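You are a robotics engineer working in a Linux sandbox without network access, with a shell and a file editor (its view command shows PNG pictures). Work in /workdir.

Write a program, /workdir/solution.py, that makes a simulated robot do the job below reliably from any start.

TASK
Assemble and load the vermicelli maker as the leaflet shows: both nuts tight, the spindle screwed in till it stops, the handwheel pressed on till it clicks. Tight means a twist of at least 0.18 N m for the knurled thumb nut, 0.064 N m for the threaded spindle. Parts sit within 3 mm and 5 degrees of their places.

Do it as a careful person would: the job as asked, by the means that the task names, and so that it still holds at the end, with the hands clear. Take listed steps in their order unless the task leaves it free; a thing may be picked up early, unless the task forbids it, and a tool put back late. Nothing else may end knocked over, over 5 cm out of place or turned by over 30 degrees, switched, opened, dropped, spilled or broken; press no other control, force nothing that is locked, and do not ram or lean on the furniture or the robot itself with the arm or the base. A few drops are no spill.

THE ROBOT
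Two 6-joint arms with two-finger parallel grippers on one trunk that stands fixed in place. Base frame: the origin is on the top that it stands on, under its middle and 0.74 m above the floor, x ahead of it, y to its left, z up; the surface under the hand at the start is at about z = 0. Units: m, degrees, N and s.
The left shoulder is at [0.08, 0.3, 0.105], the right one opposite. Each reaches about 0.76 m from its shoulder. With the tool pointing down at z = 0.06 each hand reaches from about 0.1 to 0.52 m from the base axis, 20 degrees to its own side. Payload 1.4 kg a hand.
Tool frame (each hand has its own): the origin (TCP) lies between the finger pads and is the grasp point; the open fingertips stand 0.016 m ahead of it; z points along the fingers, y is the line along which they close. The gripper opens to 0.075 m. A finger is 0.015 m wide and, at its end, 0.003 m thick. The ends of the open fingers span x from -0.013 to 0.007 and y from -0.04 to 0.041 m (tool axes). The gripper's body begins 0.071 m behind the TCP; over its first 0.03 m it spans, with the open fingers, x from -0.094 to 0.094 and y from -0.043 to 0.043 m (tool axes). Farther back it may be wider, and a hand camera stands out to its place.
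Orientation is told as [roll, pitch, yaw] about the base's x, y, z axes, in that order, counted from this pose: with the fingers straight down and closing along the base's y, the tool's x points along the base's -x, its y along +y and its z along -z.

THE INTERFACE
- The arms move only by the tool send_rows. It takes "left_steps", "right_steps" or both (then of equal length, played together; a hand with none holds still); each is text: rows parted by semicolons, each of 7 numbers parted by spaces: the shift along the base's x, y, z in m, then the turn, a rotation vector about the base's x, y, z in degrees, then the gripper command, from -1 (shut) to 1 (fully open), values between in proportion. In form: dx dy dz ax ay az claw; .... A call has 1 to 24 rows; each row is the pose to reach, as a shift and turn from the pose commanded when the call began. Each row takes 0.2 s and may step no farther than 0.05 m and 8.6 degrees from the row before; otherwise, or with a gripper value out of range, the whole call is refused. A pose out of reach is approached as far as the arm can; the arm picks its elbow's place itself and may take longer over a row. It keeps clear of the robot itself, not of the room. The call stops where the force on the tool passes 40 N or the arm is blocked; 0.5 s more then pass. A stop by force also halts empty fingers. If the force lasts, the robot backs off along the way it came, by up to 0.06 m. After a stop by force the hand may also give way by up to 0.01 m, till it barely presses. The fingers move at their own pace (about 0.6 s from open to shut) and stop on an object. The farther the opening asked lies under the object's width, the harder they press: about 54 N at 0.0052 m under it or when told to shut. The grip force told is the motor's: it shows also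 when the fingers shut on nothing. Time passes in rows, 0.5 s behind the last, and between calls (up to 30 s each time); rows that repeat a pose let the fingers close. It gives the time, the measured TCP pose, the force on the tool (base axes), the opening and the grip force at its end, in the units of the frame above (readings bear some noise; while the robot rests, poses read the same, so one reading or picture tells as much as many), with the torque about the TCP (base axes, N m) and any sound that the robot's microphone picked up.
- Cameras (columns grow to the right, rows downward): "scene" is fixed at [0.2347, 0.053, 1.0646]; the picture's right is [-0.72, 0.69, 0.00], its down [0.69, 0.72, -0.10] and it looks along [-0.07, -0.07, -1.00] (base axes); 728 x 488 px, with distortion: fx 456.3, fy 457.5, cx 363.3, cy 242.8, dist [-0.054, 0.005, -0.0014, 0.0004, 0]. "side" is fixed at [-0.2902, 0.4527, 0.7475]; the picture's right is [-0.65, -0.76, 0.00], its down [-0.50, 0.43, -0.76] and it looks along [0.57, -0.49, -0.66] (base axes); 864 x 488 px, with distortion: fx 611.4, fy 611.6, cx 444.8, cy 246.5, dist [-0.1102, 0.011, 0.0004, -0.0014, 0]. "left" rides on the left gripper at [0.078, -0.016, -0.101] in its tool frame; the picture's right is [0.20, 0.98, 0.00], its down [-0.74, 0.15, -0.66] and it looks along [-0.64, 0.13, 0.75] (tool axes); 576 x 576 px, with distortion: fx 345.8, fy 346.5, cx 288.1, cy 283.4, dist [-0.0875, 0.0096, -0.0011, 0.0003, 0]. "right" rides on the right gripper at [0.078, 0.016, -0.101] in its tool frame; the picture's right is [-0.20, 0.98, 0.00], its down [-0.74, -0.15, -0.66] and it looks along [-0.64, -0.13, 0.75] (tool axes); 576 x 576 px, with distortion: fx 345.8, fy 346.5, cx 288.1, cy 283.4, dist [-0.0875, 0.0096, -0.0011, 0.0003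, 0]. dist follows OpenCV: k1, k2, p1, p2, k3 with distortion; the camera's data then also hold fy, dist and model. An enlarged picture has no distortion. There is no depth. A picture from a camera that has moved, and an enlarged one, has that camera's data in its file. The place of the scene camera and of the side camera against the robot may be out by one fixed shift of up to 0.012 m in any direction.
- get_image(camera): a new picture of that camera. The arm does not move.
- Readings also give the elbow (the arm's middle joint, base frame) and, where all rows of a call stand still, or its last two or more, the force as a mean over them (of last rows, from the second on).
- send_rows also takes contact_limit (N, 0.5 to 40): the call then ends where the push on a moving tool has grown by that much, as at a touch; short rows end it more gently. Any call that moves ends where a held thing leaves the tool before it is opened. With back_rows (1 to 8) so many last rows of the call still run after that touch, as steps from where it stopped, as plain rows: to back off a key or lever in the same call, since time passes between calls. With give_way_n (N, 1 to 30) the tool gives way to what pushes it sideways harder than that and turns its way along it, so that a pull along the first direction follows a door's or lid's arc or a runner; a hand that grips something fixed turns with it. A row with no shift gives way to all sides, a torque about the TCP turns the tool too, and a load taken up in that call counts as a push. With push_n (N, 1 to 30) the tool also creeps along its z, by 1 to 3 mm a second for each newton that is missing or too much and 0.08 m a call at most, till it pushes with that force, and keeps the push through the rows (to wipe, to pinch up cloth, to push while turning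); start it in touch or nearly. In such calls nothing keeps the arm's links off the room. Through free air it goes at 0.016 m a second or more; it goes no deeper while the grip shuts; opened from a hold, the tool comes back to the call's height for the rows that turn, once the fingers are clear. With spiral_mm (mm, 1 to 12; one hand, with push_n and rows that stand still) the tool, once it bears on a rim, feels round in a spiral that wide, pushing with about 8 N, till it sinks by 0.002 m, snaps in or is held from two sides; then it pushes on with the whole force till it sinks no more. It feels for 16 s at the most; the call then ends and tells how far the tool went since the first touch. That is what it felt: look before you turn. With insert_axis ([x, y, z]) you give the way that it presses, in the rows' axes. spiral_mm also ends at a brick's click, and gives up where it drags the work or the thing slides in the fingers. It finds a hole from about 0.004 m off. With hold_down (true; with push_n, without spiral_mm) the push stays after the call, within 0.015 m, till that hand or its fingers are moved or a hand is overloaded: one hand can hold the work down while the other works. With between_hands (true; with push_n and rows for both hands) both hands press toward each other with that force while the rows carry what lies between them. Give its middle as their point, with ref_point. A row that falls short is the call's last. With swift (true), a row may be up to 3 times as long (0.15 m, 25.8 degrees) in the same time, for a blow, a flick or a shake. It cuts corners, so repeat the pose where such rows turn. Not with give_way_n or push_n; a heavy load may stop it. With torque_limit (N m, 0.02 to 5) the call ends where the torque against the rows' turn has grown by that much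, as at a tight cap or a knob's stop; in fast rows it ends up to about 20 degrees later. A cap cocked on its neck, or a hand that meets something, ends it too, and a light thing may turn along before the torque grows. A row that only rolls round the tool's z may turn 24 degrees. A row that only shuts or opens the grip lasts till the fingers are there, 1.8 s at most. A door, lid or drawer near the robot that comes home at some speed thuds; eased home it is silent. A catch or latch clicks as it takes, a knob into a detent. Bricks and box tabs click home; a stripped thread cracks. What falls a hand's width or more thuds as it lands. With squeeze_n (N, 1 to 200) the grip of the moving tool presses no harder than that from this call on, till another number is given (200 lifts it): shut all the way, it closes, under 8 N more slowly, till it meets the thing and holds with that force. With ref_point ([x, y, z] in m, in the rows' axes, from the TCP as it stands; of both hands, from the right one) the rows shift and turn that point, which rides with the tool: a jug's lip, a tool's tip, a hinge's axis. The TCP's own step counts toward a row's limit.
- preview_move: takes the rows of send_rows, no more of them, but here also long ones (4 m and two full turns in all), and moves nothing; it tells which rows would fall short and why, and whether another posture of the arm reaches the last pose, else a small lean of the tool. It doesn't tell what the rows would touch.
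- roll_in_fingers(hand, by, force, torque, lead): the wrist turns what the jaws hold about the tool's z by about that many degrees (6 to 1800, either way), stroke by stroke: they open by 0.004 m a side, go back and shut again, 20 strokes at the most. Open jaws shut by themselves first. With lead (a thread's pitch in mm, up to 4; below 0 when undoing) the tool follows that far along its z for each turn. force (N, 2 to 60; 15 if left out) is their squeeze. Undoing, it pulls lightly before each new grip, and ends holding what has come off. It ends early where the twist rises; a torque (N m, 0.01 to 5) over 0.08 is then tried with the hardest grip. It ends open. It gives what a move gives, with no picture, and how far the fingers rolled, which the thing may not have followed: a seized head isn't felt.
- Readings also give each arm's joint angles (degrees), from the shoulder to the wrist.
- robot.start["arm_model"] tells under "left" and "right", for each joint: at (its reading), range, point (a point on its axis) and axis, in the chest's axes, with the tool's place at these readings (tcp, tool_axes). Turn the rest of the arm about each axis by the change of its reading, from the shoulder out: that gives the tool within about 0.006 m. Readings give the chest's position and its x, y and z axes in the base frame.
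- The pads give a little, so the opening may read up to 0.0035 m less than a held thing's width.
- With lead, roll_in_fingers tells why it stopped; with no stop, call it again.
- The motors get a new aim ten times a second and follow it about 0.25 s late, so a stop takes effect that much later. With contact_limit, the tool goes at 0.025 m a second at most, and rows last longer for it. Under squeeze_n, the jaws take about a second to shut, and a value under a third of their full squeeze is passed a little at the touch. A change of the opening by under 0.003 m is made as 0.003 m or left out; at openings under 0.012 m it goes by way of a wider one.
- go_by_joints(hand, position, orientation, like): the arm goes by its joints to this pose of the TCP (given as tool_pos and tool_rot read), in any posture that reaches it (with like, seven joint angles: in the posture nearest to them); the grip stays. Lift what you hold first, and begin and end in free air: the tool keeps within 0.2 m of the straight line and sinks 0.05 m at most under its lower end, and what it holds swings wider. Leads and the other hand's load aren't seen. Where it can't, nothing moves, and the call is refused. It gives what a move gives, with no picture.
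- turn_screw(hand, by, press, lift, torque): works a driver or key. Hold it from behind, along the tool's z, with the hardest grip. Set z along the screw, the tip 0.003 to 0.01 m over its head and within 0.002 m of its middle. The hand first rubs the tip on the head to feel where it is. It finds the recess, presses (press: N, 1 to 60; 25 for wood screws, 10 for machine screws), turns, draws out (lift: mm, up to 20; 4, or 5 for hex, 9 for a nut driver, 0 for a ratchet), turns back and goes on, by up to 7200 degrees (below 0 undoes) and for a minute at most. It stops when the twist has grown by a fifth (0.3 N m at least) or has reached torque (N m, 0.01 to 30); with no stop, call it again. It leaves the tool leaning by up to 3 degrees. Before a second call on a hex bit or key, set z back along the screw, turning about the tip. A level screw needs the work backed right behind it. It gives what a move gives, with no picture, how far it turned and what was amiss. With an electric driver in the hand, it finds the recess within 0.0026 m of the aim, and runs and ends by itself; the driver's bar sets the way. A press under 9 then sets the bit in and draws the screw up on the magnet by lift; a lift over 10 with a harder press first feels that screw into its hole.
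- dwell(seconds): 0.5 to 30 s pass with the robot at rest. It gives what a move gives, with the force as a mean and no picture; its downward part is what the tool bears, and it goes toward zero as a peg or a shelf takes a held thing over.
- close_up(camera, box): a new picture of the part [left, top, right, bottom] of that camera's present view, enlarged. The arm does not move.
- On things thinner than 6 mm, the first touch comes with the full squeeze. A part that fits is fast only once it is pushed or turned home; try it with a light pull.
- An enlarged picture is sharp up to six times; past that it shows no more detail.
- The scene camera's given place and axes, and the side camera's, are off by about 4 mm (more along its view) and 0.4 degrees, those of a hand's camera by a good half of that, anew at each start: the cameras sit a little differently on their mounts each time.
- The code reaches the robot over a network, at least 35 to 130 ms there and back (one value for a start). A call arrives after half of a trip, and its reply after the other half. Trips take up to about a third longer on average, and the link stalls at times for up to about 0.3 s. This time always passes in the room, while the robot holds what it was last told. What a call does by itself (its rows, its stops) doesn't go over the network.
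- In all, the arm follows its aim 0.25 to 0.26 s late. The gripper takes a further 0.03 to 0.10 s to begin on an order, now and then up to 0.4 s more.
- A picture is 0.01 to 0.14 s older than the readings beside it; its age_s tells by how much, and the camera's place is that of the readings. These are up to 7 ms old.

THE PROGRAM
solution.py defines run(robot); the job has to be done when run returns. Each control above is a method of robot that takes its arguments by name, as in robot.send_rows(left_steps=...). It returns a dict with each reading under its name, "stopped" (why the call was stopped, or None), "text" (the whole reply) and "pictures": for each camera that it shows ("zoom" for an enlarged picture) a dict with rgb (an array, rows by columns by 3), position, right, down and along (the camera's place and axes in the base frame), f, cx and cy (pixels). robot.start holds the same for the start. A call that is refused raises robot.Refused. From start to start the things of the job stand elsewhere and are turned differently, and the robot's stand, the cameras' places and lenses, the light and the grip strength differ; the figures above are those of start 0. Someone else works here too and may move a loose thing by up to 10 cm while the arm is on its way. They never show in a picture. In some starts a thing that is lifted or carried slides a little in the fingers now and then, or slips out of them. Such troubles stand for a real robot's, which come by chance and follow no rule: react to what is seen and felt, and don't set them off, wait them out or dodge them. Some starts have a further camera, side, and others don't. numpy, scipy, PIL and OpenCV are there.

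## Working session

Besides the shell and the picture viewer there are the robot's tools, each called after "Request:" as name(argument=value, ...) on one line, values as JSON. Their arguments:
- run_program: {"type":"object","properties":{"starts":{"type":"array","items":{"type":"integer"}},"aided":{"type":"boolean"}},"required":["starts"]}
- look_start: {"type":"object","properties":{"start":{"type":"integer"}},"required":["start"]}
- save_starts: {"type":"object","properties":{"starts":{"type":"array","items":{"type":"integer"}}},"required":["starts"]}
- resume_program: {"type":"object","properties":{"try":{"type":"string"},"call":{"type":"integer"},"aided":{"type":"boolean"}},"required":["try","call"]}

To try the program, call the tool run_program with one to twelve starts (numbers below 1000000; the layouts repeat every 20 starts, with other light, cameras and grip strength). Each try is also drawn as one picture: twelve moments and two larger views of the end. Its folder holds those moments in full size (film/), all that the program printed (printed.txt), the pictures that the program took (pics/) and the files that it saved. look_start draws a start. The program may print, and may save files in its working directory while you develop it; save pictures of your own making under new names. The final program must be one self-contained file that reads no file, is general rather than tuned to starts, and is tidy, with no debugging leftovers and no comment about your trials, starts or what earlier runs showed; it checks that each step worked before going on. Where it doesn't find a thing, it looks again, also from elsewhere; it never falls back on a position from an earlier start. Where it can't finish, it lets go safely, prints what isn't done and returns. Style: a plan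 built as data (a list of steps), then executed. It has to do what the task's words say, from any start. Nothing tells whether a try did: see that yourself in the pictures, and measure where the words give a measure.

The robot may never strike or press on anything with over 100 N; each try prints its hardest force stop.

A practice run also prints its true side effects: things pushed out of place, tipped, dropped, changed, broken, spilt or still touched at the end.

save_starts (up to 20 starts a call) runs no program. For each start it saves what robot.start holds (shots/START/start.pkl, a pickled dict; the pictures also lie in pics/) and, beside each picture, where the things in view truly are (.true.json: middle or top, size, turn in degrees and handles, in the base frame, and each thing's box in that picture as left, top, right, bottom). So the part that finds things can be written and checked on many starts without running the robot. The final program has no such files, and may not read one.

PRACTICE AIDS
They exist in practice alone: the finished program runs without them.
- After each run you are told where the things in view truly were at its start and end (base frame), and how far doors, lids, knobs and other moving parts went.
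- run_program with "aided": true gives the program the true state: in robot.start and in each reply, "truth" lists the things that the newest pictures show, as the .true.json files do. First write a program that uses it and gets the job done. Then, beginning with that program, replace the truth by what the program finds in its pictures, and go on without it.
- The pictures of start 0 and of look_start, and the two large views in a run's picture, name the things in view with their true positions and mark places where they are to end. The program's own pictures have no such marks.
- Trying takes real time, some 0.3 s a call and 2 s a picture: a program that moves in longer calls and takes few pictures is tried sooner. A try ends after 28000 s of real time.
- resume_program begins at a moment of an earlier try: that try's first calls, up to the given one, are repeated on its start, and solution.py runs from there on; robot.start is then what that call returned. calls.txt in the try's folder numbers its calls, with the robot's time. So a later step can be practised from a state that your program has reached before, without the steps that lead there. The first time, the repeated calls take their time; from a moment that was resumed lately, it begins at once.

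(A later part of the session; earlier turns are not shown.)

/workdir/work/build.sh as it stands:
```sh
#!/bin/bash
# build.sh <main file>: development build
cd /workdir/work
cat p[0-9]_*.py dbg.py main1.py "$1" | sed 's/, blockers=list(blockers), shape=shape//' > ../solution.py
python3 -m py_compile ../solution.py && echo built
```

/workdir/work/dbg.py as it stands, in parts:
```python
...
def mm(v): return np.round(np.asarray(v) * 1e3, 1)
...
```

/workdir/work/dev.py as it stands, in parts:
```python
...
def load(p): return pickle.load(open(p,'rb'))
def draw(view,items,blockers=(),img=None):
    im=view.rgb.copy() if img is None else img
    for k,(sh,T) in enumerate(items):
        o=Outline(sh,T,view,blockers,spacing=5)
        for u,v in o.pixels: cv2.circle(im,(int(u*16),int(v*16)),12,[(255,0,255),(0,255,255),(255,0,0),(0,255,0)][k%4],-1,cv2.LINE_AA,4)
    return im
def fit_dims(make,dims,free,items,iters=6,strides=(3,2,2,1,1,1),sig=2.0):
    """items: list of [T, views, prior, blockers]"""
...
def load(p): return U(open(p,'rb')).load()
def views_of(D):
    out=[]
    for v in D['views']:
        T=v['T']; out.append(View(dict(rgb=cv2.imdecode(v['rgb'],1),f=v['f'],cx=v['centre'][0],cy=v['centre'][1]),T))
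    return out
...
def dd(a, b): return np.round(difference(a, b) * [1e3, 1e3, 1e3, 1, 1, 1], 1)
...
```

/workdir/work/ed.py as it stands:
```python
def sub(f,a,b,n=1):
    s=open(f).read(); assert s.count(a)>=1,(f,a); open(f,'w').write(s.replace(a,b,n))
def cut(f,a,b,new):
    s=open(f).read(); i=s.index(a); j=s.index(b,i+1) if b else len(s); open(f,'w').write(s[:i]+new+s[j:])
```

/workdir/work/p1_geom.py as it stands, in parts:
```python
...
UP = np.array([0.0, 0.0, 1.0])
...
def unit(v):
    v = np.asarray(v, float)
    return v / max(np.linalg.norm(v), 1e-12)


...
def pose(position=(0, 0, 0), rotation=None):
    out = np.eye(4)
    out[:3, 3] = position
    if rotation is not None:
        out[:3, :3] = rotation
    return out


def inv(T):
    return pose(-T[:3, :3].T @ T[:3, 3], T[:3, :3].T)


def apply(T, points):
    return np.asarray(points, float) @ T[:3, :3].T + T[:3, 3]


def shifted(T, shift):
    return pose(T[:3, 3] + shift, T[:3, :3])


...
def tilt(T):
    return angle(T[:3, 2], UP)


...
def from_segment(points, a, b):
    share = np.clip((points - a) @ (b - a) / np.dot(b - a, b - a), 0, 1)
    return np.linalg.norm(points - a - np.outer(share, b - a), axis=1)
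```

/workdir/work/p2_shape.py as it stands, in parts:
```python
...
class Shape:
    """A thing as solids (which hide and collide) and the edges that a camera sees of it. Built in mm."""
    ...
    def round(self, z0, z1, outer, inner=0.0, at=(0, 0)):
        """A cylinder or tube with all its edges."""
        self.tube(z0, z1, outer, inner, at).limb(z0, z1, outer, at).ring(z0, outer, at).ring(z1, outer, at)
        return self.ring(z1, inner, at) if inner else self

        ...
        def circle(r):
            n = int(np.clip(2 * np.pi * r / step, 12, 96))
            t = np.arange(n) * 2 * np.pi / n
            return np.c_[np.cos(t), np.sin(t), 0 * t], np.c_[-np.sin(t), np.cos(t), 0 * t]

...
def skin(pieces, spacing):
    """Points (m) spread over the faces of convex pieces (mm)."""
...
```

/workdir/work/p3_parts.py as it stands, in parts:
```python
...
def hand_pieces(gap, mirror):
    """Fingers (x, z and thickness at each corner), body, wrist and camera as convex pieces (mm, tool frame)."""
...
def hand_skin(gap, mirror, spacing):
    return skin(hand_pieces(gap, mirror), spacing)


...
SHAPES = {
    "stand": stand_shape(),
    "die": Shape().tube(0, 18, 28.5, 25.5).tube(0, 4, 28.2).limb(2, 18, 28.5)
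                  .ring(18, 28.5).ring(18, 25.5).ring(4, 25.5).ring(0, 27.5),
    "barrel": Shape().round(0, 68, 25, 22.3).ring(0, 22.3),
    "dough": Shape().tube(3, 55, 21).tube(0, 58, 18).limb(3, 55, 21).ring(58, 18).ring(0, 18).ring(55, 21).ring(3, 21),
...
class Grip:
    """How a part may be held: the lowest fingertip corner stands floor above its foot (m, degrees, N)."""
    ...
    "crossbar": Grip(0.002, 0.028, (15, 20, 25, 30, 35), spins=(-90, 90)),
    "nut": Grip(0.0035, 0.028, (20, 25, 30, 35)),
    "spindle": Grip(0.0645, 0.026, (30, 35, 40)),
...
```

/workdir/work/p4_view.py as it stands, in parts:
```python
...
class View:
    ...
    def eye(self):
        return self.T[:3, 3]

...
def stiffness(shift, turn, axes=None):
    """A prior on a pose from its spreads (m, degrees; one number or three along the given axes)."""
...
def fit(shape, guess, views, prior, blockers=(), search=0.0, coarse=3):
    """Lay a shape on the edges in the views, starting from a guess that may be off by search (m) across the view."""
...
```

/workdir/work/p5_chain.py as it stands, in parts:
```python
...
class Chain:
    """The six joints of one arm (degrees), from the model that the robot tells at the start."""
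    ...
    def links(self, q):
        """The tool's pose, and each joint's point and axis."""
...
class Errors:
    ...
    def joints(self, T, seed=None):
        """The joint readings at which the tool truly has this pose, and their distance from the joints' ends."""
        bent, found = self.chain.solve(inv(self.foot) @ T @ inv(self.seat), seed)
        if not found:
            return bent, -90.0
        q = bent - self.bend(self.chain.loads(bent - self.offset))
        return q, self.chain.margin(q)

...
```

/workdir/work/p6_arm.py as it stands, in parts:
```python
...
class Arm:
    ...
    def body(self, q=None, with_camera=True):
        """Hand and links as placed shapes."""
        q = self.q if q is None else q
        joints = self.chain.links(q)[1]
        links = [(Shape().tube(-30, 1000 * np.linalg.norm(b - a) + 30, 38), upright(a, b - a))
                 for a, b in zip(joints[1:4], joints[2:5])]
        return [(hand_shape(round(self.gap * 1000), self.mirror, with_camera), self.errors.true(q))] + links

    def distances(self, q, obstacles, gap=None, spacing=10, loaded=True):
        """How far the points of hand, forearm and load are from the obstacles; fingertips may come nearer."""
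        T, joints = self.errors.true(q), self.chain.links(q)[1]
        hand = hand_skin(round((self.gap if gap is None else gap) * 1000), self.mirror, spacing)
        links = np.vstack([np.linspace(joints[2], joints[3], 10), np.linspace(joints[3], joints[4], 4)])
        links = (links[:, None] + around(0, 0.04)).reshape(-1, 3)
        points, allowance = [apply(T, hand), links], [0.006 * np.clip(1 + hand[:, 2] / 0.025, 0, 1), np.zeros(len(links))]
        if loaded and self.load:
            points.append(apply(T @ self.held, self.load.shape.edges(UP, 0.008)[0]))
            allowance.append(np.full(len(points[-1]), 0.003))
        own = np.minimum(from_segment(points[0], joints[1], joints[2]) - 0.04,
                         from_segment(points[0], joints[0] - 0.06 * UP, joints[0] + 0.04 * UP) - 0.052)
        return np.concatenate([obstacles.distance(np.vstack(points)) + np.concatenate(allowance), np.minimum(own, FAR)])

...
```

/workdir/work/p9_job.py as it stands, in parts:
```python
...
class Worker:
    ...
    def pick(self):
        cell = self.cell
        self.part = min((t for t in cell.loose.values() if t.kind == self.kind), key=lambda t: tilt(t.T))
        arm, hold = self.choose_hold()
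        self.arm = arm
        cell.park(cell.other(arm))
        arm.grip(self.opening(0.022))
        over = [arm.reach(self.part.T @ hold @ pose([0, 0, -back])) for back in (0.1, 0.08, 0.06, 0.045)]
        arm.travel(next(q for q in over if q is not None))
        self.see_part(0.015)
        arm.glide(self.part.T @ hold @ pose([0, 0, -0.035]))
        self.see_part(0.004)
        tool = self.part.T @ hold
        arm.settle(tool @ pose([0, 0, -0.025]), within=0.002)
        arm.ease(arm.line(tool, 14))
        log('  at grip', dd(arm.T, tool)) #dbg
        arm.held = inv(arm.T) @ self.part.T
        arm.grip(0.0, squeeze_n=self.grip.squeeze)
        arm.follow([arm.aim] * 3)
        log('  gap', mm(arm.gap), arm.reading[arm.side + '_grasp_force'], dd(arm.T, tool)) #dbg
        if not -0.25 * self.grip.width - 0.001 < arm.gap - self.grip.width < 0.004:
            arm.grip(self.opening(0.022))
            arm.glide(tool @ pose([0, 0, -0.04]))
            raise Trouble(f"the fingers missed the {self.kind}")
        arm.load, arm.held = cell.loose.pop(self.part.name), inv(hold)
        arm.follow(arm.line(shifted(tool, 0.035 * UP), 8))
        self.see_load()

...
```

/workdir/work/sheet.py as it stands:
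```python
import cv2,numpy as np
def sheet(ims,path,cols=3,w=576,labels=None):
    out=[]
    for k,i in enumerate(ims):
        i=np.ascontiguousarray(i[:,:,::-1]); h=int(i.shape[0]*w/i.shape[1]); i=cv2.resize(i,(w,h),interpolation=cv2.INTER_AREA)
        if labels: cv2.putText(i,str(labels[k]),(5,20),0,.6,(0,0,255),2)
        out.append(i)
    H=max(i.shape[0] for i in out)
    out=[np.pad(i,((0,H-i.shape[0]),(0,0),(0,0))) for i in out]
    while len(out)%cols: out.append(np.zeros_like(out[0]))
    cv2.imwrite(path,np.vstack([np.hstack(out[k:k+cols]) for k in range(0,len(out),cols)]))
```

```bash
cd /workdir/work; cat > t_self3.py <<'E'
from dev import *
import re
st,O=load('../runs/018_start6/prev.pkl')
CH={s:Chain(st,s) for s in('left','right')}
D=[]  # (side, gap, q last ok, q first bad or None)
for s,p,gap,t in O:
    m=re.search(r'short: row (\d+)',t)
    if m and 'body' not in t: continue
    first=int(m.group(1))-1 if m else len(p)
    if first<6: continue
    D.append((s,gap,p[first-1],p[first] if first<len(p) else None))
def frames(s,q):
    ch=CH[s]; T,J,A=ch.links(q); return T,J,A
def own(s,gap,q):
    T,j,A=frames(s,q); P=apply(T,hand_skin(round(gap*1000),1 if s=='right' else -1,10))
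    return [(from_segment(P,j[1],j[2])-.04).min(),(from_segment(P,j[0]-.06*UP,j[0]+.04*UP)-.052).min()]
if __name__=='__main__':
    B=np.array([[*own(s,g,b),g,*b] for s,g,a,b in D if b is not None]); print(len(D),len(B))
    m=B[:,:2].min(1); print(np.percentile(m*1e3,[0,5,25,50,75,95,100]).round())
    i=np.argsort(-m)[:25]; print((B[i]*[1e3,1e3,1e3,1,1,1,1,1,1]).round())
    print(CH['right'].points, CH['right'].axes, CH['right'].rest)
E
python3 t_self3.py
```

```text
660 613
[-17.  -4.   1.   7.  17.  27.  30.]
[[  30.   35.   20.   54.  -30.  141.   74.   79. -113.]
 [  30.   36.   20.   15.  -31.  143.   69.   85. -108.]
 [  30.   32.   60.   67.  -29.  149.   57.  114.   83.]
 [  30.   34.   40.   71.  -27.  138.   65.   87.  -41.]
 [  29.   36.   40.   44.  -31.  139.   71.   93.   73.]
 [  29.   36.   40.  -49.  -31.  145.   65.  117.   87.]
 [  29.   35.   40.   62.  -29.  138.   75.   99.  113.]
 [  29.   37.   20.   65.  -29.  143.   71.  111.  103.]
 [  29.   33.   75.   71.  -23.  146.   55.   86.  -67.]
 [  29.   34.   20.   41.  -30.  141.   75.   77. -114.]
 [  29.   35.   20.   -5.  -36.  137.   80.   77.  -94.]
 [  29.   35.   20.   55.  -24.  149.   65.  119.  108.]
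 [  28.   34.   20.   70.  -33.  142.   73.   83. -108.]
 [  28.   34.   20.  -12.  -33.  136.   76.   88.  -57.]
 [  28.   34.   20.   28.  -35.  141.   74.   87.  -97.]
 [  28.   34.   75.   78.  -24.  144.   64.  118.   98.]
 [  28.   31.   40.   51.  -32.  148.   55.   77.  -55.]
 [  28.   35.   20.  -45.  -34.  142.   71.   93.   91.]
 [  28.   34.   20.  -36.  -37.  138.   79.   79.  -89.]
 [  28.   36.   20.   -3.  -32.  140.   75.   62.  -97.]
 [  28.   35.   40.  -53.  -31.  146.   62.  104.   77.]
 [  28.   34.   20.  -38.  -30.  150.   60.   79.  -92.]
 [  28.   35.   20.   80.  -29.  146.   67.  123.   99.]
 [  28.   28.   40.  -55.  -40.  153.   50.   56.  -61.]
 [  28.   36.   60.  -62.  -27.  144.   65.   78.  -97.]]
[[ 0.0599 -0.3     0.0639]
 [ 0.0799 -0.2998  0.1048]
 [ 0.197  -0.2988  0.3414]
 [ 0.4487 -0.2965  0.3578]
 [ 0.4857 -0.2962  0.2825]
 [ 0.445  -0.2963  0.2486]] [[ 0.      0.      1.    ]
 [-0.0089  1.      0.    ]
 [-0.0089  1.      0.    ]
 [-0.0089  1.      0.    ]
 [-0.9994 -0.0089  0.0336]
 [-0.0337  0.008  -0.9994]] [ 0.51 26.33 73.71 81.89 89.52  0.55]
```

```bash
cd /workdir/work; cat > t_self4.py <<'E'
from t_self3 import *
# robot-side frames, hand-side capsule model fitted by least squares
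def geo(s,gap,q):
    T,j,A=frames(s,q); return T,j,A,gap,(1 if s=='right' else -1)
bad=[geo(s,g,(a+b)/2) for s,g,a,b in D if b is not None]; ok=[geo(s,g,a) for s,g,a,b in D]
names='f1 f2 f3 f4 f5 f6 body stub motor stalk cam'.split()
import functools
@functools.lru_cache(None)
def pieces(gap,m): return [skin([p],5) for p in hand_pieces(gap,m)]
def feats(T,j,A,gap,m):
    out=[]
    for P in pieces(round(gap*1000),m):
        P=apply(T,P); out.append([from_segment(P,j[1],j[2]).min(),from_segment(P,j[0]-.06*UP,j[0]+.02*UP).min(),from_segment(P,j[1]-.02*A[1],j[1]+.02*A[1]).min()])
    out=np.array(out); return np.vstack([np.minimum(out[:3],out[3:6]),out[6:]]), np.array([from_segment(j[k][None],j[1],j[2])[0] for k in (3,4,5)])
Fo=[feats(*g) for g in ok]; Fb=[feats(*g) for g in bad]
A=np.array([f[0] for f in Fo]); B=np.array([f[0] for f in Fb]); th=np.percentile(A,.3,axis=0)
print('tip mid root body stub motor stalk cam'); print(mm(th.T))
r=(B-th).reshape(len(B),-1); print(np.percentile(r.min(1)*1e3,[0,5,25,50,75,95,100]).round()); print(np.bincount(r.argmin(1),minlength=24).reshape(8,3).T)
W=np.array([f[1] for f in Fo]); print(mm(W.min(0)))
import matplotlib; matplotlib.use('Agg'); import matplotlib.pyplot as P
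fig,ax=P.subplots(2,3,figsize=(15,9))
Q=np.array([(a+b)/2 for s,g,a,b in D if b is not None]); M=np.array([1 if s=='right' else -1 for s,g,a,b in D if b is not None])
ax[0,0].scatter(Q[:,2],Q[:,3],c=Q[:,5],s=9); ax[0,1].scatter(Q[:,5],r.min(1),c=M,s=9); ax[0,2].scatter(Q[:,4],r.min(1),c=M,s=9)
# TCP and hand origin in the upper arm's frame
L=[]
for T,j,A_,g,m in bad:
    u=unit(j[2]-j[1]); R=np.c_[u,A_[1],np.cross(u,A_[1])]; L.append([*((T[:3,3]-j[1])@R),*((j[5]-j[1])@R)])
L=np.array(L); ax[1,0].scatter(L[:,0],L[:,2],c=r.min(1),s=9); ax[1,1].scatter(L[:,3],L[:,5],c=r.min(1),s=9); ax[1,2].scatter(Q[:,1],r.min(1),s=9)
P.savefig('a.png',dpi=80)
E
python3 t_self4.py
```

```text
tip mid root body stub motor stalk cam
[[ 44.9  41.4  49.   42.6  95.7  65.   49.   26.7]
 [ 65.5  56.5  71.5  59.1 118.7  91.   65.8  54.1]
 [ 33.9  31.6  44.   35.2  89.8  60.   39.5  24.1]]
[-9. -2.  2.  7. 13. 23. 34.]
[[ 22 194   3  73  37   0  32  19]
 [  5  27   8   1  10   5   8  17]
 [  2  13  26   4  36   0  39  32]]
[142.3 139.5  93.1]Traceback (most recent call last):
  File "/workdir/work/t_self4.py", line 20, in <module>
    import matplotlib; matplotlib.use('Agg'); import matplotlib.pyplot as P
    ^^^^^^^^^^^^^^^^^
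ModuleNotFoundError: No module named 'matplotlib'
```

```bash
cd /workdir/work; cat > t_self5.py <<'E'
from t_self3 import *
def rel(s,q):
    T,j,A=frames(s,q); u=unit(j[2]-j[1]); U_=pose(j[1],np.c_[u,A[1],np.cross(u,A[1])]); Bz=pose(j[0]*[1,1,0],np.c_[np.cross(A[1],UP),A[1],UP])
    return inv(U_)@T, inv(Bz)@T, inv(U_)@pose(j[4])
bad=[(*rel(s,(a+b)/2),g) for s,g,a,b in D if b is not None]; ok=[(*rel(s,a),g) for s,g,a,b in D if b is None]
TU=np.array([b[0] for b in bad+ok]); TB=np.array([b[1] for b in bad+ok]); G=np.array([b[3] for b in bad+ok]); nb=len(bad)
def dist(x,k,full=False):
    c=x[:4*k].reshape(k,4); o=x[4*k:]
    P=np.einsum('nij,kj->nki',TU[:,:3,:3],c[:,:3])+TU[:,None,:3,3]; Q=np.einsum('nij,kj->nki',TB[:,:3,:3],c[:,:3])+TB[:,None,:3,3]
    du=np.sqrt((P[...,0]-np.clip(P[...,0],o[0],.264))**2+P[...,1]**2+(P[...,2]-o[1])**2)-c[:,3]
    db=np.sqrt((Q[...,0]-o[4])**2+Q[...,1]**2+(Q[...,2]-np.clip(Q[...,2],0,o[2]))**2)-c[:,3]-o[3]
    d=np.c_[du,db]; return d if full else d.min(1)
def res(x,k):
    d=dist(x,k); return np.r_[d[:nb],np.minimum(d[nb:],0)]*1e3
rng=np.random.default_rng(0)
for k in (1,2,3,4,6):
    best=None
    for t in range(25):
        x=np.r_[np.c_[rng.uniform(-.08,.03,k),rng.uniform(-.01,.01,k),rng.uniform(-.16,0,k),rng.uniform(.06,.1,k)].ravel(),0,0,.09,0,0]
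        r=least_squares(res,x,args=(k,),loss='soft_l1',f_scale=2,max_nfev=60,x_scale=.01)
        if best is None or r.cost<best.cost: best=r
    print(k,np.percentile(best.fun[:nb],[0,2,25,50,75,98,100]).round(1)); print(mm(best.x[:4*k].reshape(k,4)),mm(best.x[4*k:]),np.bincount(dist(best.x,k,True)[:nb].argmin(1),minlength=2*k))
E
timeout 500 python3 t_self5.py
```

```text
1 [-2.8 -2.1 -0.9 -0.1  1.   3.2  5.3]
[[ -44.6   -0.  -235.9  272.1]] [264.   22.8  39.2 -50.8 -10. ] [610   3]
2 [-2.8 -2.  -0.9 -0.   0.8  2.9  5.2]
[[ -19.4    0.1 -243.7  252.3]
 [ -44.6   -0.1 -233.   276.9]] [ 295.6   28.7  112.  -139.8   33.7] [ 73 537   0   3]
3 [-2.8 -2.  -0.8 -0.   0.8  2.7  5.3]
[[  -9.     0.7 -245.8  244. ]
 [ -39.9   -0.6 -239.9  273.4]
 [ -44.6   -0.1 -231.4  278.9]] [264.3  31.1  23.8 -41.3 -24.6] [ 51  74 486   0   0   2]
4 [-2.9 -2.  -0.9 -0.   0.8  2.7  5.3]
[[ -38.2   -0.4 -240.2  272. ]
 [  -6.4    0.8 -246.3  241.5]
 [ -44.5   -0.1 -231.5  278.9]
 [ -72.1    6.8  -36.8   73.5]] [264.   31.2  27.9 -46.  -22.2] [ 68  46 497   0   0   0   2   0]
6 [-2.8 -2.  -0.9  0.   0.8  2.7  5.3]
[[   6.2    2.3 -248.3  228.9]
 [ -43.    -0.1 -224.9  277.1]
 [ -44.7   -0.1 -231.8  278.8]
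 [ -38.3   -0.5 -241.1  271.7]
 [ -62.8   26.8 -173.1   98.1]
 [ -61.7    3.8  -90.2   67.3]] [264.1  31.1  24.9 -53.5  -9. ] [ 38  20 473  80   0   0   0   2   0   0   0   0]
```

```bash
cd /workdir/work; cat > t_self6.py <<'E'
from t_self3 import *
Q=np.array([(a+b)/2 for s,g,a,b in D if b is not None]); S=np.array([b-a for s,g,a,b in D if b is not None]); G=np.array([g for s,g,a,b in D if b is not None])
print(Q.min(0),Q.max(0),S.mean(0))
def fitit(name,X):
    X=np.c_[np.ones(len(Q)),X]; r=least_squares(lambda k:X@k-Q[:,2],np.zeros(X.shape[1]),loss='soft_l1',f_scale=.5); print(name,r.x,np.percentile(r.fun,[0,2,25,50,75,98,100]).round(1)); return r
a,b=Q[:,3]-70,Q[:,4]-90
fitit('q4',np.c_[a]); fitit('q4,q5',np.c_[a,a*a/100,b*b/100]); r=fitit('+q6',np.c_[a,a*a/100,b*b/100,np.cos(np.radians(Q[:,5])),np.cos(2*np.radians(Q[:,5])),b*np.sin(np.radians(Q[:,5])),G,Q[:,1]])
for lo in range(-120,120,20): i=(Q[:,5]>=lo)&(Q[:,5]<lo+20); print(lo,i.sum(),np.percentile(r.fun[i],[5,50,95]).round(1))
E
python3 t_self6.py
```

```text
[ -96.0389  -59.036   129.6862   41.5144   51.3077 -113.879 ] [ 96.133  -10.1866 159.5782  84.1536 129.6566 113.9369] [ 0.0378 -1.3282  0.5408  0.936   0.0091  0.0432]
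q4 [142.3201  -0.4914] [-9.5 -6.4 -1.9 -0.1  2.5 13.  14.1]
q4,q5 [141.053   -0.5986  -1.2792   0.443 ] [-10.   -5.9  -2.1   0.    1.7  10.5  12. ]
+q6 [131.3349  -0.7441  -0.8309   0.5875  -8.8051  -0.0063  -0.2313   2.4474  -0.4103] [-8.4 -4.6 -1.3  0.   1.   4.6 10.6]
-120 34 [-3.  -0.3  3.1]
-100 53 [-1.5  0.1  2.1]
-80 58 [-2.7  0.3  2. ]
-60 71 [-3.3 -0.1  2.4]
-40 42 [-3.5  0.6  4.5]
-20 29 [-0.3  2.6  8.4]
0 49 [-5.5  0.4  4. ]
20 51 [-5.4 -1.9  3.3]
40 60 [-3.6 -0.5  2.2]
60 71 [-2.8 -0.   1.2]
80 64 [-1.6  0.3  2. ]
100 31 [-2.3 -0.6  3. ]
```

```bash
cd /workdir/work; cat > t_self5.py <<'E'
from t_self3 import *
def rel(s,q):
    T,j,A=frames(s,q); u=unit(j[2]-j[1]); U_=pose(j[1],np.c_[u,A[1],np.cross(u,A[1])]); Bz=pose(j[0]*[1,1,0],np.c_[np.cross(A[1],UP),A[1],UP])
    return inv(U_)@T, inv(Bz)@T
bad=[(*rel(s,(a+b)/2),g,1 if s=='right' else -1) for s,g,a,b in D if b is not None]; ok=[(*rel(s,a),g,1 if s=='right' else -1) for s,g,a,b in D if b is None]
TU=np.array([b[0] for b in bad+ok]); TB=np.array([b[1] for b in bad+ok]); G=np.array([b[2] for b in bad+ok]); M=np.array([b[3] for b in bad+ok]); nb=len(bad)
Q=np.array([(a+b)/2 for s,g,a,b in D if b is not None])
def dist(x,k,full=False):
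    c=x[:4*k].reshape(k,4); o=x[4*k:]
    out=[]
    for sg in (1,-1):
        C=c[:,:3]*[1,sg,1]
        P=np.einsum('nij,kj->nki',TU[:,:3,:3],C)+TU[:,None,:3,3]; Q=np.einsum('nij,kj->nki',TB[:,:3,:3],C)+TB[:,None,:3,3]
        du=np.sqrt((P[...,0]-np.clip(P[...,0],o[0],.264))**2+P[...,1]**2+(P[...,2]-o[1])**2)-c[:,3]
        db=np.sqrt((Q[...,0]-o[4])**2+Q[...,1]**2+(Q[...,2]-np.clip(Q[...,2],0,o[2]))**2)-c[:,3]-o[3]
        out.append(np.c_[du,db])
    d=np.minimum(*out); return d if full else d.min(1)
def res(x,k):
    d=dist(x,k); return np.r_[d[:nb],np.minimum(d[nb:],0)]*1e3
rng=np.random.default_rng(0)
for k in (1,2,3,5):
    best=None
    lo=np.r_[np.tile([-.11,-.05,-.2,.02],k),-.05,-.02,.04,-.03,-.03]; hi=np.r_[np.tile([.11,.05,.03,.13],k),.1,.02,.14,.04,.03]
    for t in range(20):
        x=np.r_[np.c_[rng.uniform(-.08,.06,k),rng.uniform(0,.03,k),rng.uniform(-.16,0,k),rng.uniform(.06,.1,k)].ravel(),0,0,.09,0,0]
        r=least_squares(res,x,args=(k,),bounds=(lo,hi),loss='soft_l1',f_scale=2,max_nfev=50,x_scale=.01)
        if best is None or r.cost<best.cost: best=r
    print(k,np.percentile(best.fun[:nb],[0,2,25,50,75,98,100]).round(1)); print(mm(best.x[:4*k].reshape(k,4)),mm(best.x[4*k:]),np.bincount(dist(best.x,k,True)[:nb].argmin(1),minlength=2*k),flush=True)
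E
timeout 550 python3 t_self5.py
```

```text
1 [-18.  -13.2  -3.2   0.5   5.7  32.8  40.6]
[[ -24.6   15.8 -151.2  130. ]] [100.  -20.   69.2  -7.   -5.8] [613   0]
2 [-20.8 -13.1  -3.2   0.1   3.   16.3  19.6]
[[  57.5    0.  -186.2   81.1]
 [ -30.2   17.  -147.9  129.6]] [100.  -20.   74.9  -5.4  -5.5] [118 493   0   2]
3 [-20.2 -13.4  -3.1   0.1   2.9  16.4  19.5]
[[ -31.    17.  -149.8  129.6]
 [  58.4   -0.4 -187.4   80.4]
 [ -15.9   25.3  -79.5  107. ]] [100.  -20.   75.3 -23.3 -29.8] [477 119  17   0   0   0]
5 [-18.5 -13.8  -3.1   0.2   2.3  16.1  20.2]
[[ -55.6  -25.1 -139.6  115.3]
 [  55.4   -0.  -194.2   83.7]
 [ -37.1   15.1 -155.2  130. ]
 [ -13.7   30.6  -37.3  114. ]
 [ -23.1   28.2 -146.7  117.4]] [100.  -20.   47.2 -25.7 -25.7] [ 37 125 128  10 313   0   0   0   0   0]
```

```bash
cd /workdir/work; cat > t_self7.py <<'E'
from t_self3 import *
R=[]
for s,g,a,b in D:
    if b is None: continue
    q=(a+b)/2; T,j,A=frames(s,q); m=1 if s=='right' else -1
    u=unit(j[2]-j[1]); U_=inv(pose(j[1],np.c_[u,A[1],np.cross(u,A[1])]))
    R.append([*q,m,g,min(own(s,g,q)),T[2,3],*(U_@T)[:3,3],*apply(U_@T,[-.044,0,-.08]),*apply(U_@T,[-.044,0,0])])
R=np.array(R)
def plot(x,y,c,lab):
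    im=np.full((400,500,3),255,np.uint8); n=lambda v:(v-v.min())/(np.ptp(v)+1e-9)
    col=cv2.applyColorMap((n(c)*255).astype(np.uint8)[:,None],cv2.COLORMAP_JET)[:,0]
    for a,b,k in zip(n(x),n(y),col): cv2.circle(im,(int(20+460*a),int(380-340*b)),3,tuple(int(v) for v in k[::-1]),-1)
    cv2.putText(im,f'{lab} x {x.min():.3g}..{x.max():.3g} y {y.min():.3g}..{y.max():.3g}',(5,15),0,.42,(0,0,0),1); return im
sheet([plot(R[:,5],R[:,8],R[:,9],'own vs J6 (c=z)'),plot(R[:,9],R[:,8],abs(R[:,5]),'own vs z (c=|J6|)'),plot(R[:,0]*R[:,6],R[:,8],R[:,7],'own vs J1 (c=gap)'),
 plot(R[:,5],R[:,15],R[:,13],'body dist vs J6'),plot(R[:,2],R[:,3],abs(R[:,5]),'J4 vs J3'),plot(R[:,4],R[:,8],R[:,5],'own vs J5 c=J6')],'a.png',3,500)
E
python3 t_self7.py
```

```text
(no output)
```

View /workdir/work/a.png

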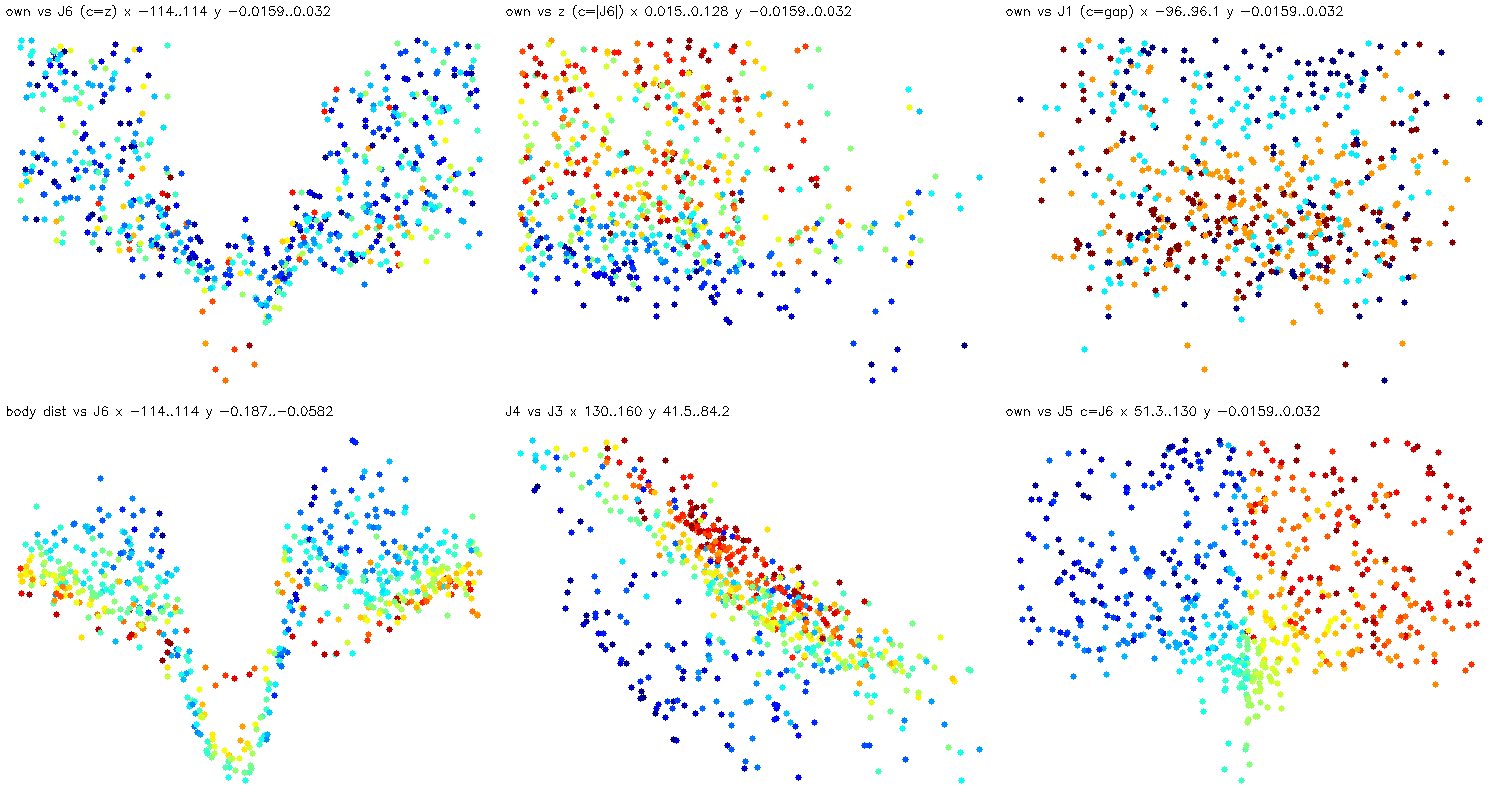

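```bash
cd /workdir/work; sed -i 's/D.append((s,gap,/D.append((s,.075,/' t_self3.py; python3 t_self3.py | head -3; sed -i '/^import matplotlib/,$d' t_self4.py; cat >> t_self4.py <<'E'
for ru,rb,r3 in ((.04,.052,0),(.046,.06,0),(.046,.064,.045),(.046,.068,.05),(.044,.066,.055),(.045,.07,.06)):
    b=(B-[ru,rb,r3])[:,:-2].reshape(len(B),-1).min(1); c=(B-[ru,rb,r3])[:,-2:].reshape(len(B),-1).min(1)
    print(ru,rb,r3,np.percentile(np.minimum(b,c)*1e3,[0,5,25,50,75,95,99,100]).round(),np.percentile(np.minimum(b,c+.008)*1e3,[0,5,25,50,75,95,99,100]).round())
E
python3 t_self4.py
```

```text
660 613
[-17.  -4.  -0.   3.   6.  16.  29.]
[[ 29.  33.  75.  71. -23. 146.  55.  86. -67.]
tip mid root body stub motor stalk cam
[[ 45.2  40.5  46.9  42.6  95.7  65.   49.   26.7]
 [ 65.2  54.4  67.7  59.1 118.7  91.   65.8  54.1]
 [ 33.3  29.6  39.7  35.2  89.8  60.   39.5  24.1]]
[-9. -2.  1.  4.  8. 17. 31.]
[[ 25 266  30  12   1   0  33  19]
 [  8  47   4   0  14   3   8  17]
 [  4  20  18   4  15   0  34  31]]
[142.3 139.5  93.1]
0.04 0.052 0 [-16.  -2.   2.   5.   8.  18.  26.  31.] [-8.  0.  4.  6. 10. 19. 26. 35.]
0.046 0.06 0 [-22.  -8.  -4.  -1.   2.  12.  20.  25.] [-14.  -6.  -2.   0.   3.  13.  20.  29.]
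0.046 0.064 0.045 [-25. -17. -11.  -5.  -1.   8.  16.  24.] [-21. -13.  -8.  -3.   0.   9.  17.  24.]
0.046 0.068 0.05 [-30. -22. -15.  -9.  -5.   4.  11.  19.] [-26. -18. -12.  -8.  -4.   4.  12.  19.]
0.044 0.066 0.055 [-35. -27. -20. -13.  -9.  -1.   8.  14.] [-31. -23. -17. -12.  -8.   2.   8.  14.]
0.045 0.07 0.06 [-40. -32. -25. -18. -14.  -5.   3.   9.] [-36. -28. -22. -17. -13.  -3.   4.   9.]
```

```bash
cd /workdir/work; python3 - <<'E'
from ed import *
cut('p6_arm.py','        own = np.minimum(','        return np.concatenate([obstacles','''        spread = apply(T, hand_skin(75, self.mirror, spacing))
        own = np.minimum(from_segment(spread, joints[1], joints[2]) - 0.044,
                         from_segment(spread, joints[0] - 0.06 * UP, joints[0] + 0.02 * UP) - 0.058)
''')
sub('p3_parts.py','"nut": Grip(0.0035, 0.028, (20, 25, 30, 35))','"nut": Grip(0.0035, 0.028, (10, 15, 20, 25, 30))')
sub('p9_job.py','key=lambda t: tilt(t.T))','key=lambda t: tilt(t.T) - 100 * np.linalg.norm(t.T[:2, 3] - [.08, -.3]))')
E
./build.sh m_nut.py
```

```text
built
```

Request:
resume_program(try="015_start6", call=248, aided=true)

```text
start 6: the program ran to its end; ended at 645 s after 72 calls; force stops 0; side effects: none; picture: runs/019_start6/film.png
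truly, at the start (base frame, m): brass noodle die middle [0.2, 0.122, 0.017], turned 10.0 degrees; press barrel middle [0.184, 0.263, 0.042], turned 37.0 degrees; roll of rice dough middle [0.308, 0.266, 0.037], turned 167.0 degrees; press piston middle [0.327, 0.156, 0.02], turned -119.0 degrees; press crossbar middle [0.379, -0.255, 0.024], turned 94.0 degrees; knurled thumb nut middle [0.176, -0.295, 0.016], turned -74.0 degrees; knurled thumb nut middle [0.231, -0.398, 0.009], turned 3.0 degrees; threaded spindle middle [0.27, -0.35, 0.055], turned -90.0 degrees; press handwheel middle [0.287, -0.214, 0.021], turned 4.0 degrees; pink napkin middle [0.333, 0.398, 0.019], its own corners [[0.314, 0.342, 0.001], [0.227, 0.374, 0.017], [0.283, 0.443, 0.001], [0.459, 0.348, 0.006]], 26% lying open; spindle board middle [0.275, -0.275, 0.019], turned -90.0 degrees; barrel board middle [0.275, 0.165, 0.004], turned -90.0 degrees; vermicelli maker leaflet middle [0.521, -0.126, 0.133], turned -89.0 degrees; yellow t-shirt middle [0.341, -0.517, 0.032], its own corners (two of the hem, then the upper outer ends) [[0.239, -0.544, 0.002], [0.328, -0.559, 0.001], [0.414, -0.589, 0.003], [0.303, -0.424, 0.001]], the middle of its top edge [0.437, -0.483, 0.009], 23% lying open; vermicelli maker stand middle [0.21, -0.055, 0.082], turned -90.0 degrees
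truly, at the end (base frame, m): brass noodle die middle [0.211, -0.055, 0.059], turned 1.0 degrees; press barrel middle [0.334, 0.03, 0.025], turned 81.0 degrees; roll of rice dough middle [0.358, -0.203, 0.029], turned -165.0 degrees; press piston middle [0.212, -0.057, 0.066], turned -157.0 degrees; press crossbar middle [0.21, -0.056, 0.149], turned 90.0 degrees; knurled thumb nut middle [0.179, -0.296, 0.016], turned -73.0 degrees; knurled thumb nut middle [0.415, -0.146, 0.013], turned 36.0 degrees; threaded spindle middle [0.273, -0.35, 0.055], turned -89.0 degrees; press handwheel middle [0.291, -0.249, 0.021], turned -8.0 degrees; vermicelli maker stand middle [0.21, -0.055, 0.082], turned -90.0 degrees; spindle board middle [0.278, -0.275, 0.019], turned -89.0 degrees; barrel board middle [0.275, 0.165, 0.004], turned -90.0 degrees; vermicelli maker leaflet middle [0.522, -0.126, 0.133], turned -89.0 degrees
```

```bash
cd /workdir/runs; cat 019_start6/log.txt | cut -c1-250 | grep -v "near"
```

```text
[249 468s]   hold right 10 0.0 5.8 9.8
[249 468s]   hold right 15 0.0 5.6 10.7
[249 468s]   hold right 20 0.0 5.7 11.5
[249 468s]   hold right 25 0.0 5.6 11.5
[249 468s]   hold right 30 0.0 5.4 11.6
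[254 482s]   see nut 0.81 123 [-1.9 -0.6  1.2  0.4 -0.4 -0.1] z 2.4 tilt 9.4
[256 484s]   see nut 0.8 90 [ 0.9 -1.8 -1.1 -0.2 -0.1 -0. ] z 1.3 tilt 9.2
[260 502s]   at grip [ 0.1 -0.4  3.  -0.1 -0.1  0.1]
[262 504s]   gap 25.1 51.0 [-5.3  2.   3.3  0.5  1.2  0.2]
[264 507s]   load nut 0.55 151 [ 2.   0.8 -2.8 -0.4  3.7  0.2] gap 25.1
[270 526s]   wide left 0.8 133 [-1.4 -3.2 -0.7 -0.  -0.1 -0.2]
[272 526s]   wide right 0.75 380 [ 0.9 -0.1  1.1  0.1 -0.4 -0.1]
[273 526s]   part 0.4 225 [ 0.3  0.7 -0.4 -0.1 -0.4  0. ] at [-1.1 -1.1 13.3] tilt 0.7
[277 536s]   part 0.39 219 [ 0.   0.4 -0.2  0.1  0.3  0. ] at [-0.2  0.6  4.7] tilt 0.3
[278 540s]   lowered [ 0.9  0.3  4.8  0.7 -0.7 -0.1] [0.0, 0.1, 4.3]
[278 540s] lowered foot [1.1 0.5 1.8] spin -51 tilt 1.0 F [0.0, 0.1, 4.3] M [-0.03, 0.03, 0.0] gap 25.1
[280 540s]   part 0.39 217 [ 0.1 -0.1  0.  -0.1 -0.2 -0. ] at [1.1 0.6 2.4] tilt 1.1
[282 550s]   felt [ 0.4  0.9  3.3  0.7 -0.6  0.1] [-0.8, -1.2, 1.1]
[282 550s] felt foot [0.6 1.2 2.4] spin -51 tilt 0.9 F [-0.8, -1.2, 1.1] M [0.02, 0.03, 0.02] gap 25.1
[284 550s]   part 0.39 216 [-0.   0.1 -0.1  0.1  0.2  0. ] at [1.2 0.9 2.4] tilt 0.9
[284 550s] span -50.79858302660386 -20.798583026603858 -145.79858302660386
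[285 553s] back foot [0.3 1.1 2.6] spin -21 tilt 0.4 F [-2.9, -1.3, -0.4] M [-0.03, -0.04, -0.04] gap 25.1
[286 558s] fwd foot [-1.7 -1.6  2.8] spin -146 tilt 0.7 F [0.6, -2.1, -1.1] M [0.07, -0.02, 0.04] gap 25.1
[288 558s]   part 0.49 172 [-0.4  0.2  0.2 -0.5  0.1  0. ] at [-2.2 -2.7  2.9] tilt 1.0
[289 561s] pull foot [-2.3 -1.9  5.4] spin -146 tilt 1.0 F [-0.7, -1.3, -1.2] M [0.0, 0.0, 0.03] gap 25.1
[290 564s] rest foot [-0.   0.9  4.2] spin -146 tilt 0.3 F [-1.0, 0.7, -0.4] M [0.01, 0.06, -0.03] gap 25.1
[291 565s]   robot: heard: thud
[292 570s] returned foot [-0.5  0.3  1.8] spin -21 tilt 0.5 F [-2.8, -1.3, -1.7] M [-0.04, -0.05, -0.07] gap 39.9
[294 577s] fwd foot [-1.3  0.   0.6] spin -146 tilt 0.6 F [-0.3, -2.8, -1.6] M [0.08, 0.03, 0.04] gap 0.0
[296 583s] returned foot [-0.5  0.4  2. ] spin -21 tilt 0.5 F [-2.1, -0.2, -2.1] M [-0.02, -0.03, -0.03] gap 39.9
[298 590s] fwd foot [-1.2  0.2  0.1] spin -146 tilt 0.2 F [-1.1, -1.3, -1.7] M [0.04, 0.05, 0.03] gap 0.0
[300 590s]   part 0.17 230 [ 2.  -1.2 -0.2 -0.2  0.8 -0. ] at [ 0.3 -1.1  0.1] tilt 1.0
[302 597s] returned foot [-0.5  0.  -0.5] spin -21 tilt 0.5 F [-1.8, -0.6, -2.6] M [0.0, -0.04, -0.04] gap 39.9
[304 604s] fwd foot [-1.7 -1.  -1.4] spin -146 tilt 0.4 F [0.4, -0.6, 0.3] M [0.01, 0.07, 0.02] gap 0.0
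[306 610s] returned foot [-0.2  0.1 -1.4] spin -21 tilt 0.4 F [-1.2, 0.4, -0.8] M [0.03, -0.04, -0.03] gap 39.9
[308 618s] fwd foot [-1.7 -0.6 -1.5] spin -146 tilt 0.4 F [-0.2, -2.5, -2.1] M [0.04, 0.01, 0.06] gap 0.0
[310 618s]   part 0.16 211 [ 1.3  0.2  0.2  1.5  0.7 -0. ] at [ 0.2 -0.3 -1.5] tilt 1.9
[312 624s] returned foot [-0.7 -0.3 -2.7] spin -21 tilt 0.5 F [-1.8, -1.8, -3.1] M [-0.07, -0.04, 0.0] gap 39.9
[314 631s] fwd foot [-1.2 -0.5 -2.1] spin -146 tilt 0.2 F [0.0, -2.4, -1.3] M [0.04, 0.05, 0.03] gap 0.0
[316 637s] returned foot [ 0.   0.3 -1.7] spin -21 tilt 0.2 F [-0.3, 0.5, -0.7] M [-0.03, -0.01, -0.02] gap 39.9
[318 644s] fwd foot [-1.  -0.7 -2.3] spin -145 tilt 0.2 F [-0.2, -0.1, -0.4] M [0.02, -0.01, 0.01] gap 0.0
[320 644s]   part 0.21 203 [ 2.  -2.4 -0.5 -1.5  3.3 -0. ] at [ 0.3 -3.  -2.8] tilt 3.7
{'wall dwell': 2, 'n dwell': 1, 'wall send_rows': 265, 'n send_rows': 50, 'wall close_up': 17, 'n close_up': 21} cpu 9
```

```bash
cd /workdir/work; python3 - <<'E'
from dev import *
d='../runs/019_start6/fits/'
fs=sorted(glob.glob(d+'025*jpg')+glob.glob(d+'0264*jpg')+glob.glob(d+'0277*part*jpg')+glob.glob(d+'0284*part*jpg')+glob.glob(d+'0288*part*jpg'))
sheet([cv2.imread(f)[:,:,::-1] for f in fs],'a.png',3,480,[f.split('/')[-1][:-4] for f in fs])
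E
```

```text
(no output)
```

View /workdir/work/a.png

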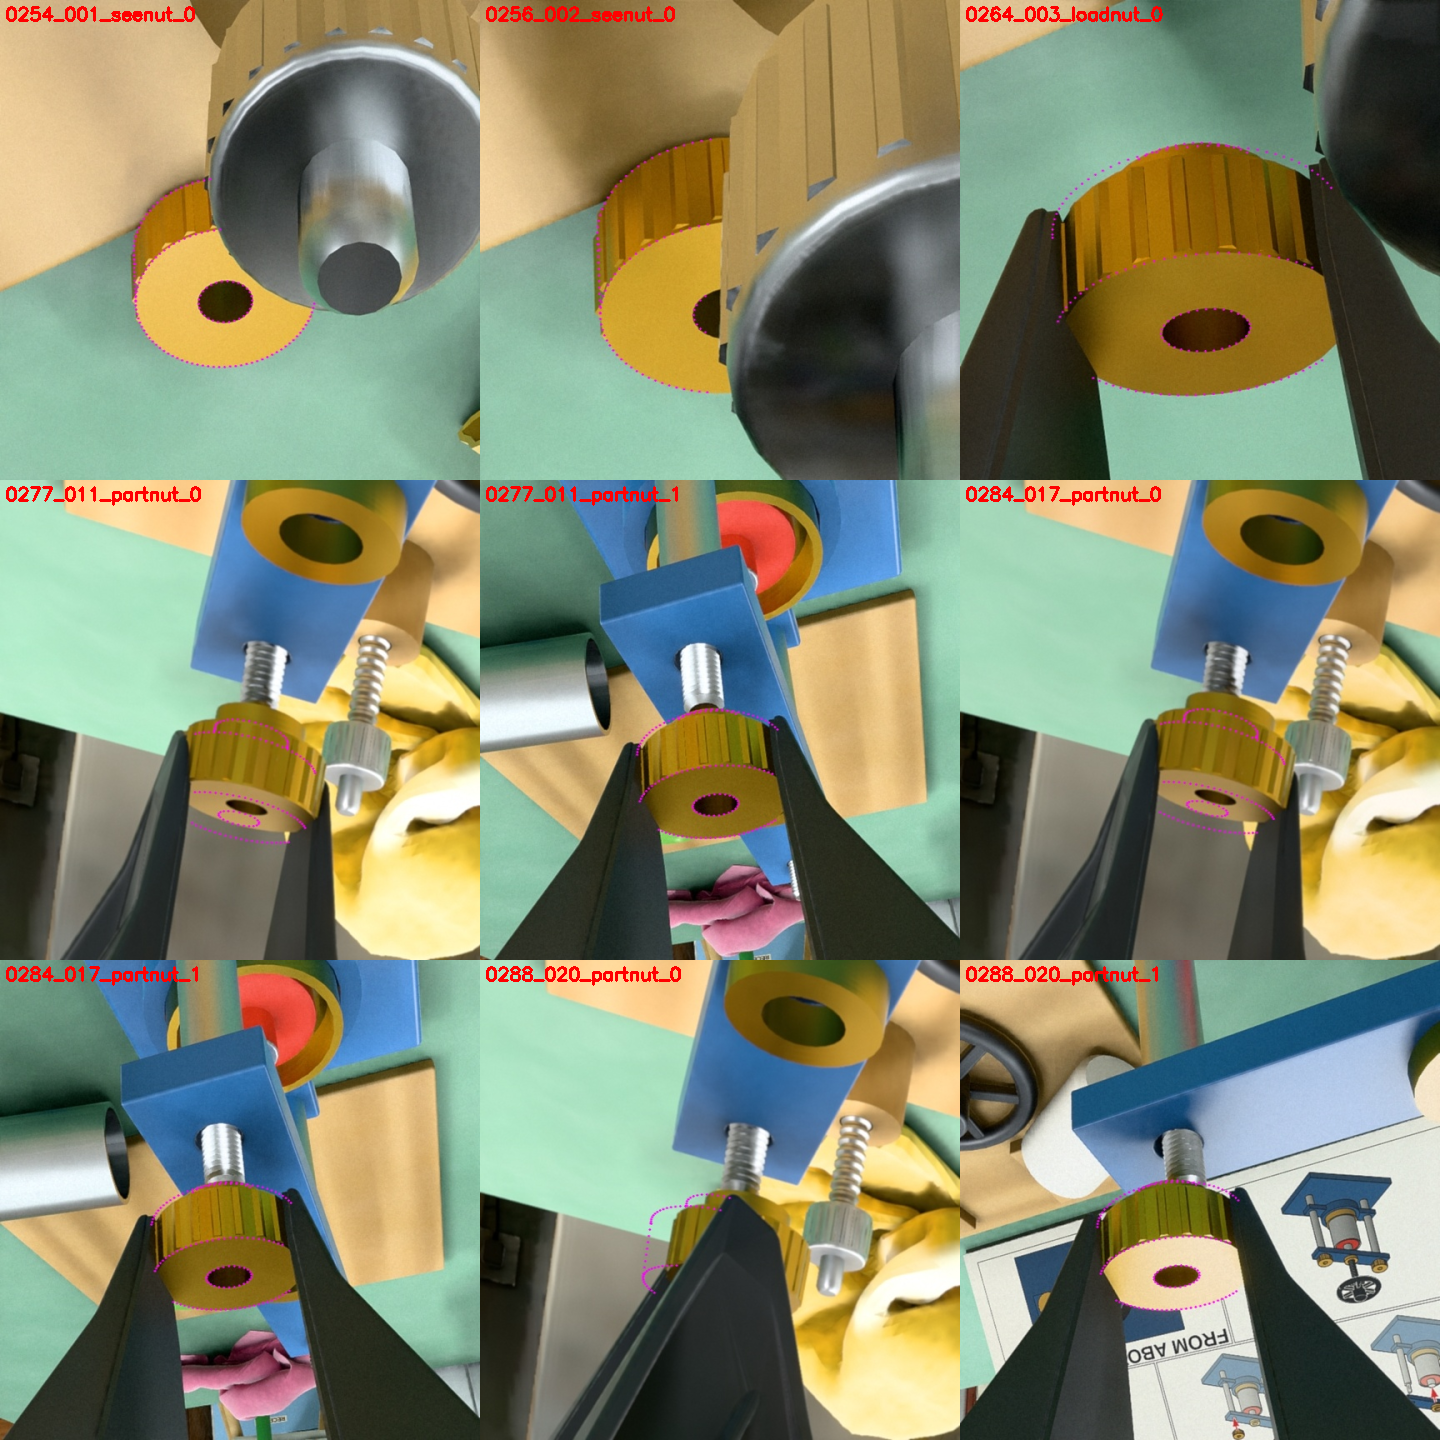

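```bash
cd /workdir/work; cat >> p4_view.py <<'E'


def fit_in_depth(shape, guess, views, prior, blockers, eye, depths):
    """The best of several fits that begin nearer to and farther from an eye."""
    ray = unit(guess[:3, 3] - eye)
    rough = max((fit(shape, shifted(guess, depth * ray), views, prior, blockers) for depth in depths), key=lambda f: f.score)
    return fit(shape, rough.T, views, prior, blockers, coarse=2)
E
python3 - <<'E'
from dev import *
d='../runs/019_start6/fits/'; items=[]
for f in sorted(glob.glob(d+'02[678]*partnut.pkl')):
    D=load(f); V=views_of(D); F=fit_in_depth(SHAPES['nut'],D['T'],V,stiffness(.003,4.),(),V[1].eye,(0,.004,.008,.012)); print(f[-22:],F.score,dd(F.T,D['T'])); items.append([F.T,V,stiffness(.003,4.),()])
def make(r,z,h,rh,rc): return Shape().round(z,h,r,rh).round(0,z,rc)
dims=fit_dims(make,dict(r=14,z=5.5,h=16,rh=4.2,rc=9),['r','z','h','rh','rc'],items[:4])
print([mm(i[0][:3,3]) for i in items])
sheet([draw(v,[(make(**dims),i[0])]) for i in items[1:4:2] for v in i[1]],'a.png',2,576)
E
```

```text
s/0273_008_partnut.pkl 0.5158077770191373 [ 0.9  3.6 -1.8  1.2 -0.   0. ]
s/0277_011_partnut.pkl 0.5577276078813266 [ 0.9  3.3 -1.6  1.1 -0.6 -0. ]
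s/0280_014_partnut.pkl 0.5646564602357481 [ 0.9  3.5 -1.6  1.2 -0.3  0. ]
s/0284_017_partnut.pkl 0.5595450360704288 [ 0.9  3.4 -1.6  1.1 -0.5 -0. ]
s/0288_020_partnut.pkl 0.4478391532070511 [ 5.8 -2.1 -3.  -0.4 -1.9  0. ]
{'r': '13.77+-0.02', 'z': '4.93+-0.06', 'h': '16.03+-0.06', 'rh': '4.19+-0.04', 'rc': '8.92+-0.07'} [0.63, 0.65, 0.66, 0.66]
[array([ -0.2, -55.3, 174.5]), array([  0.8, -54. , 166.1]), array([  2.1, -53.8, 163.8]), array([  2.2, -53.6, 163.8]), array([  3.5, -62.8, 163. ])]
```

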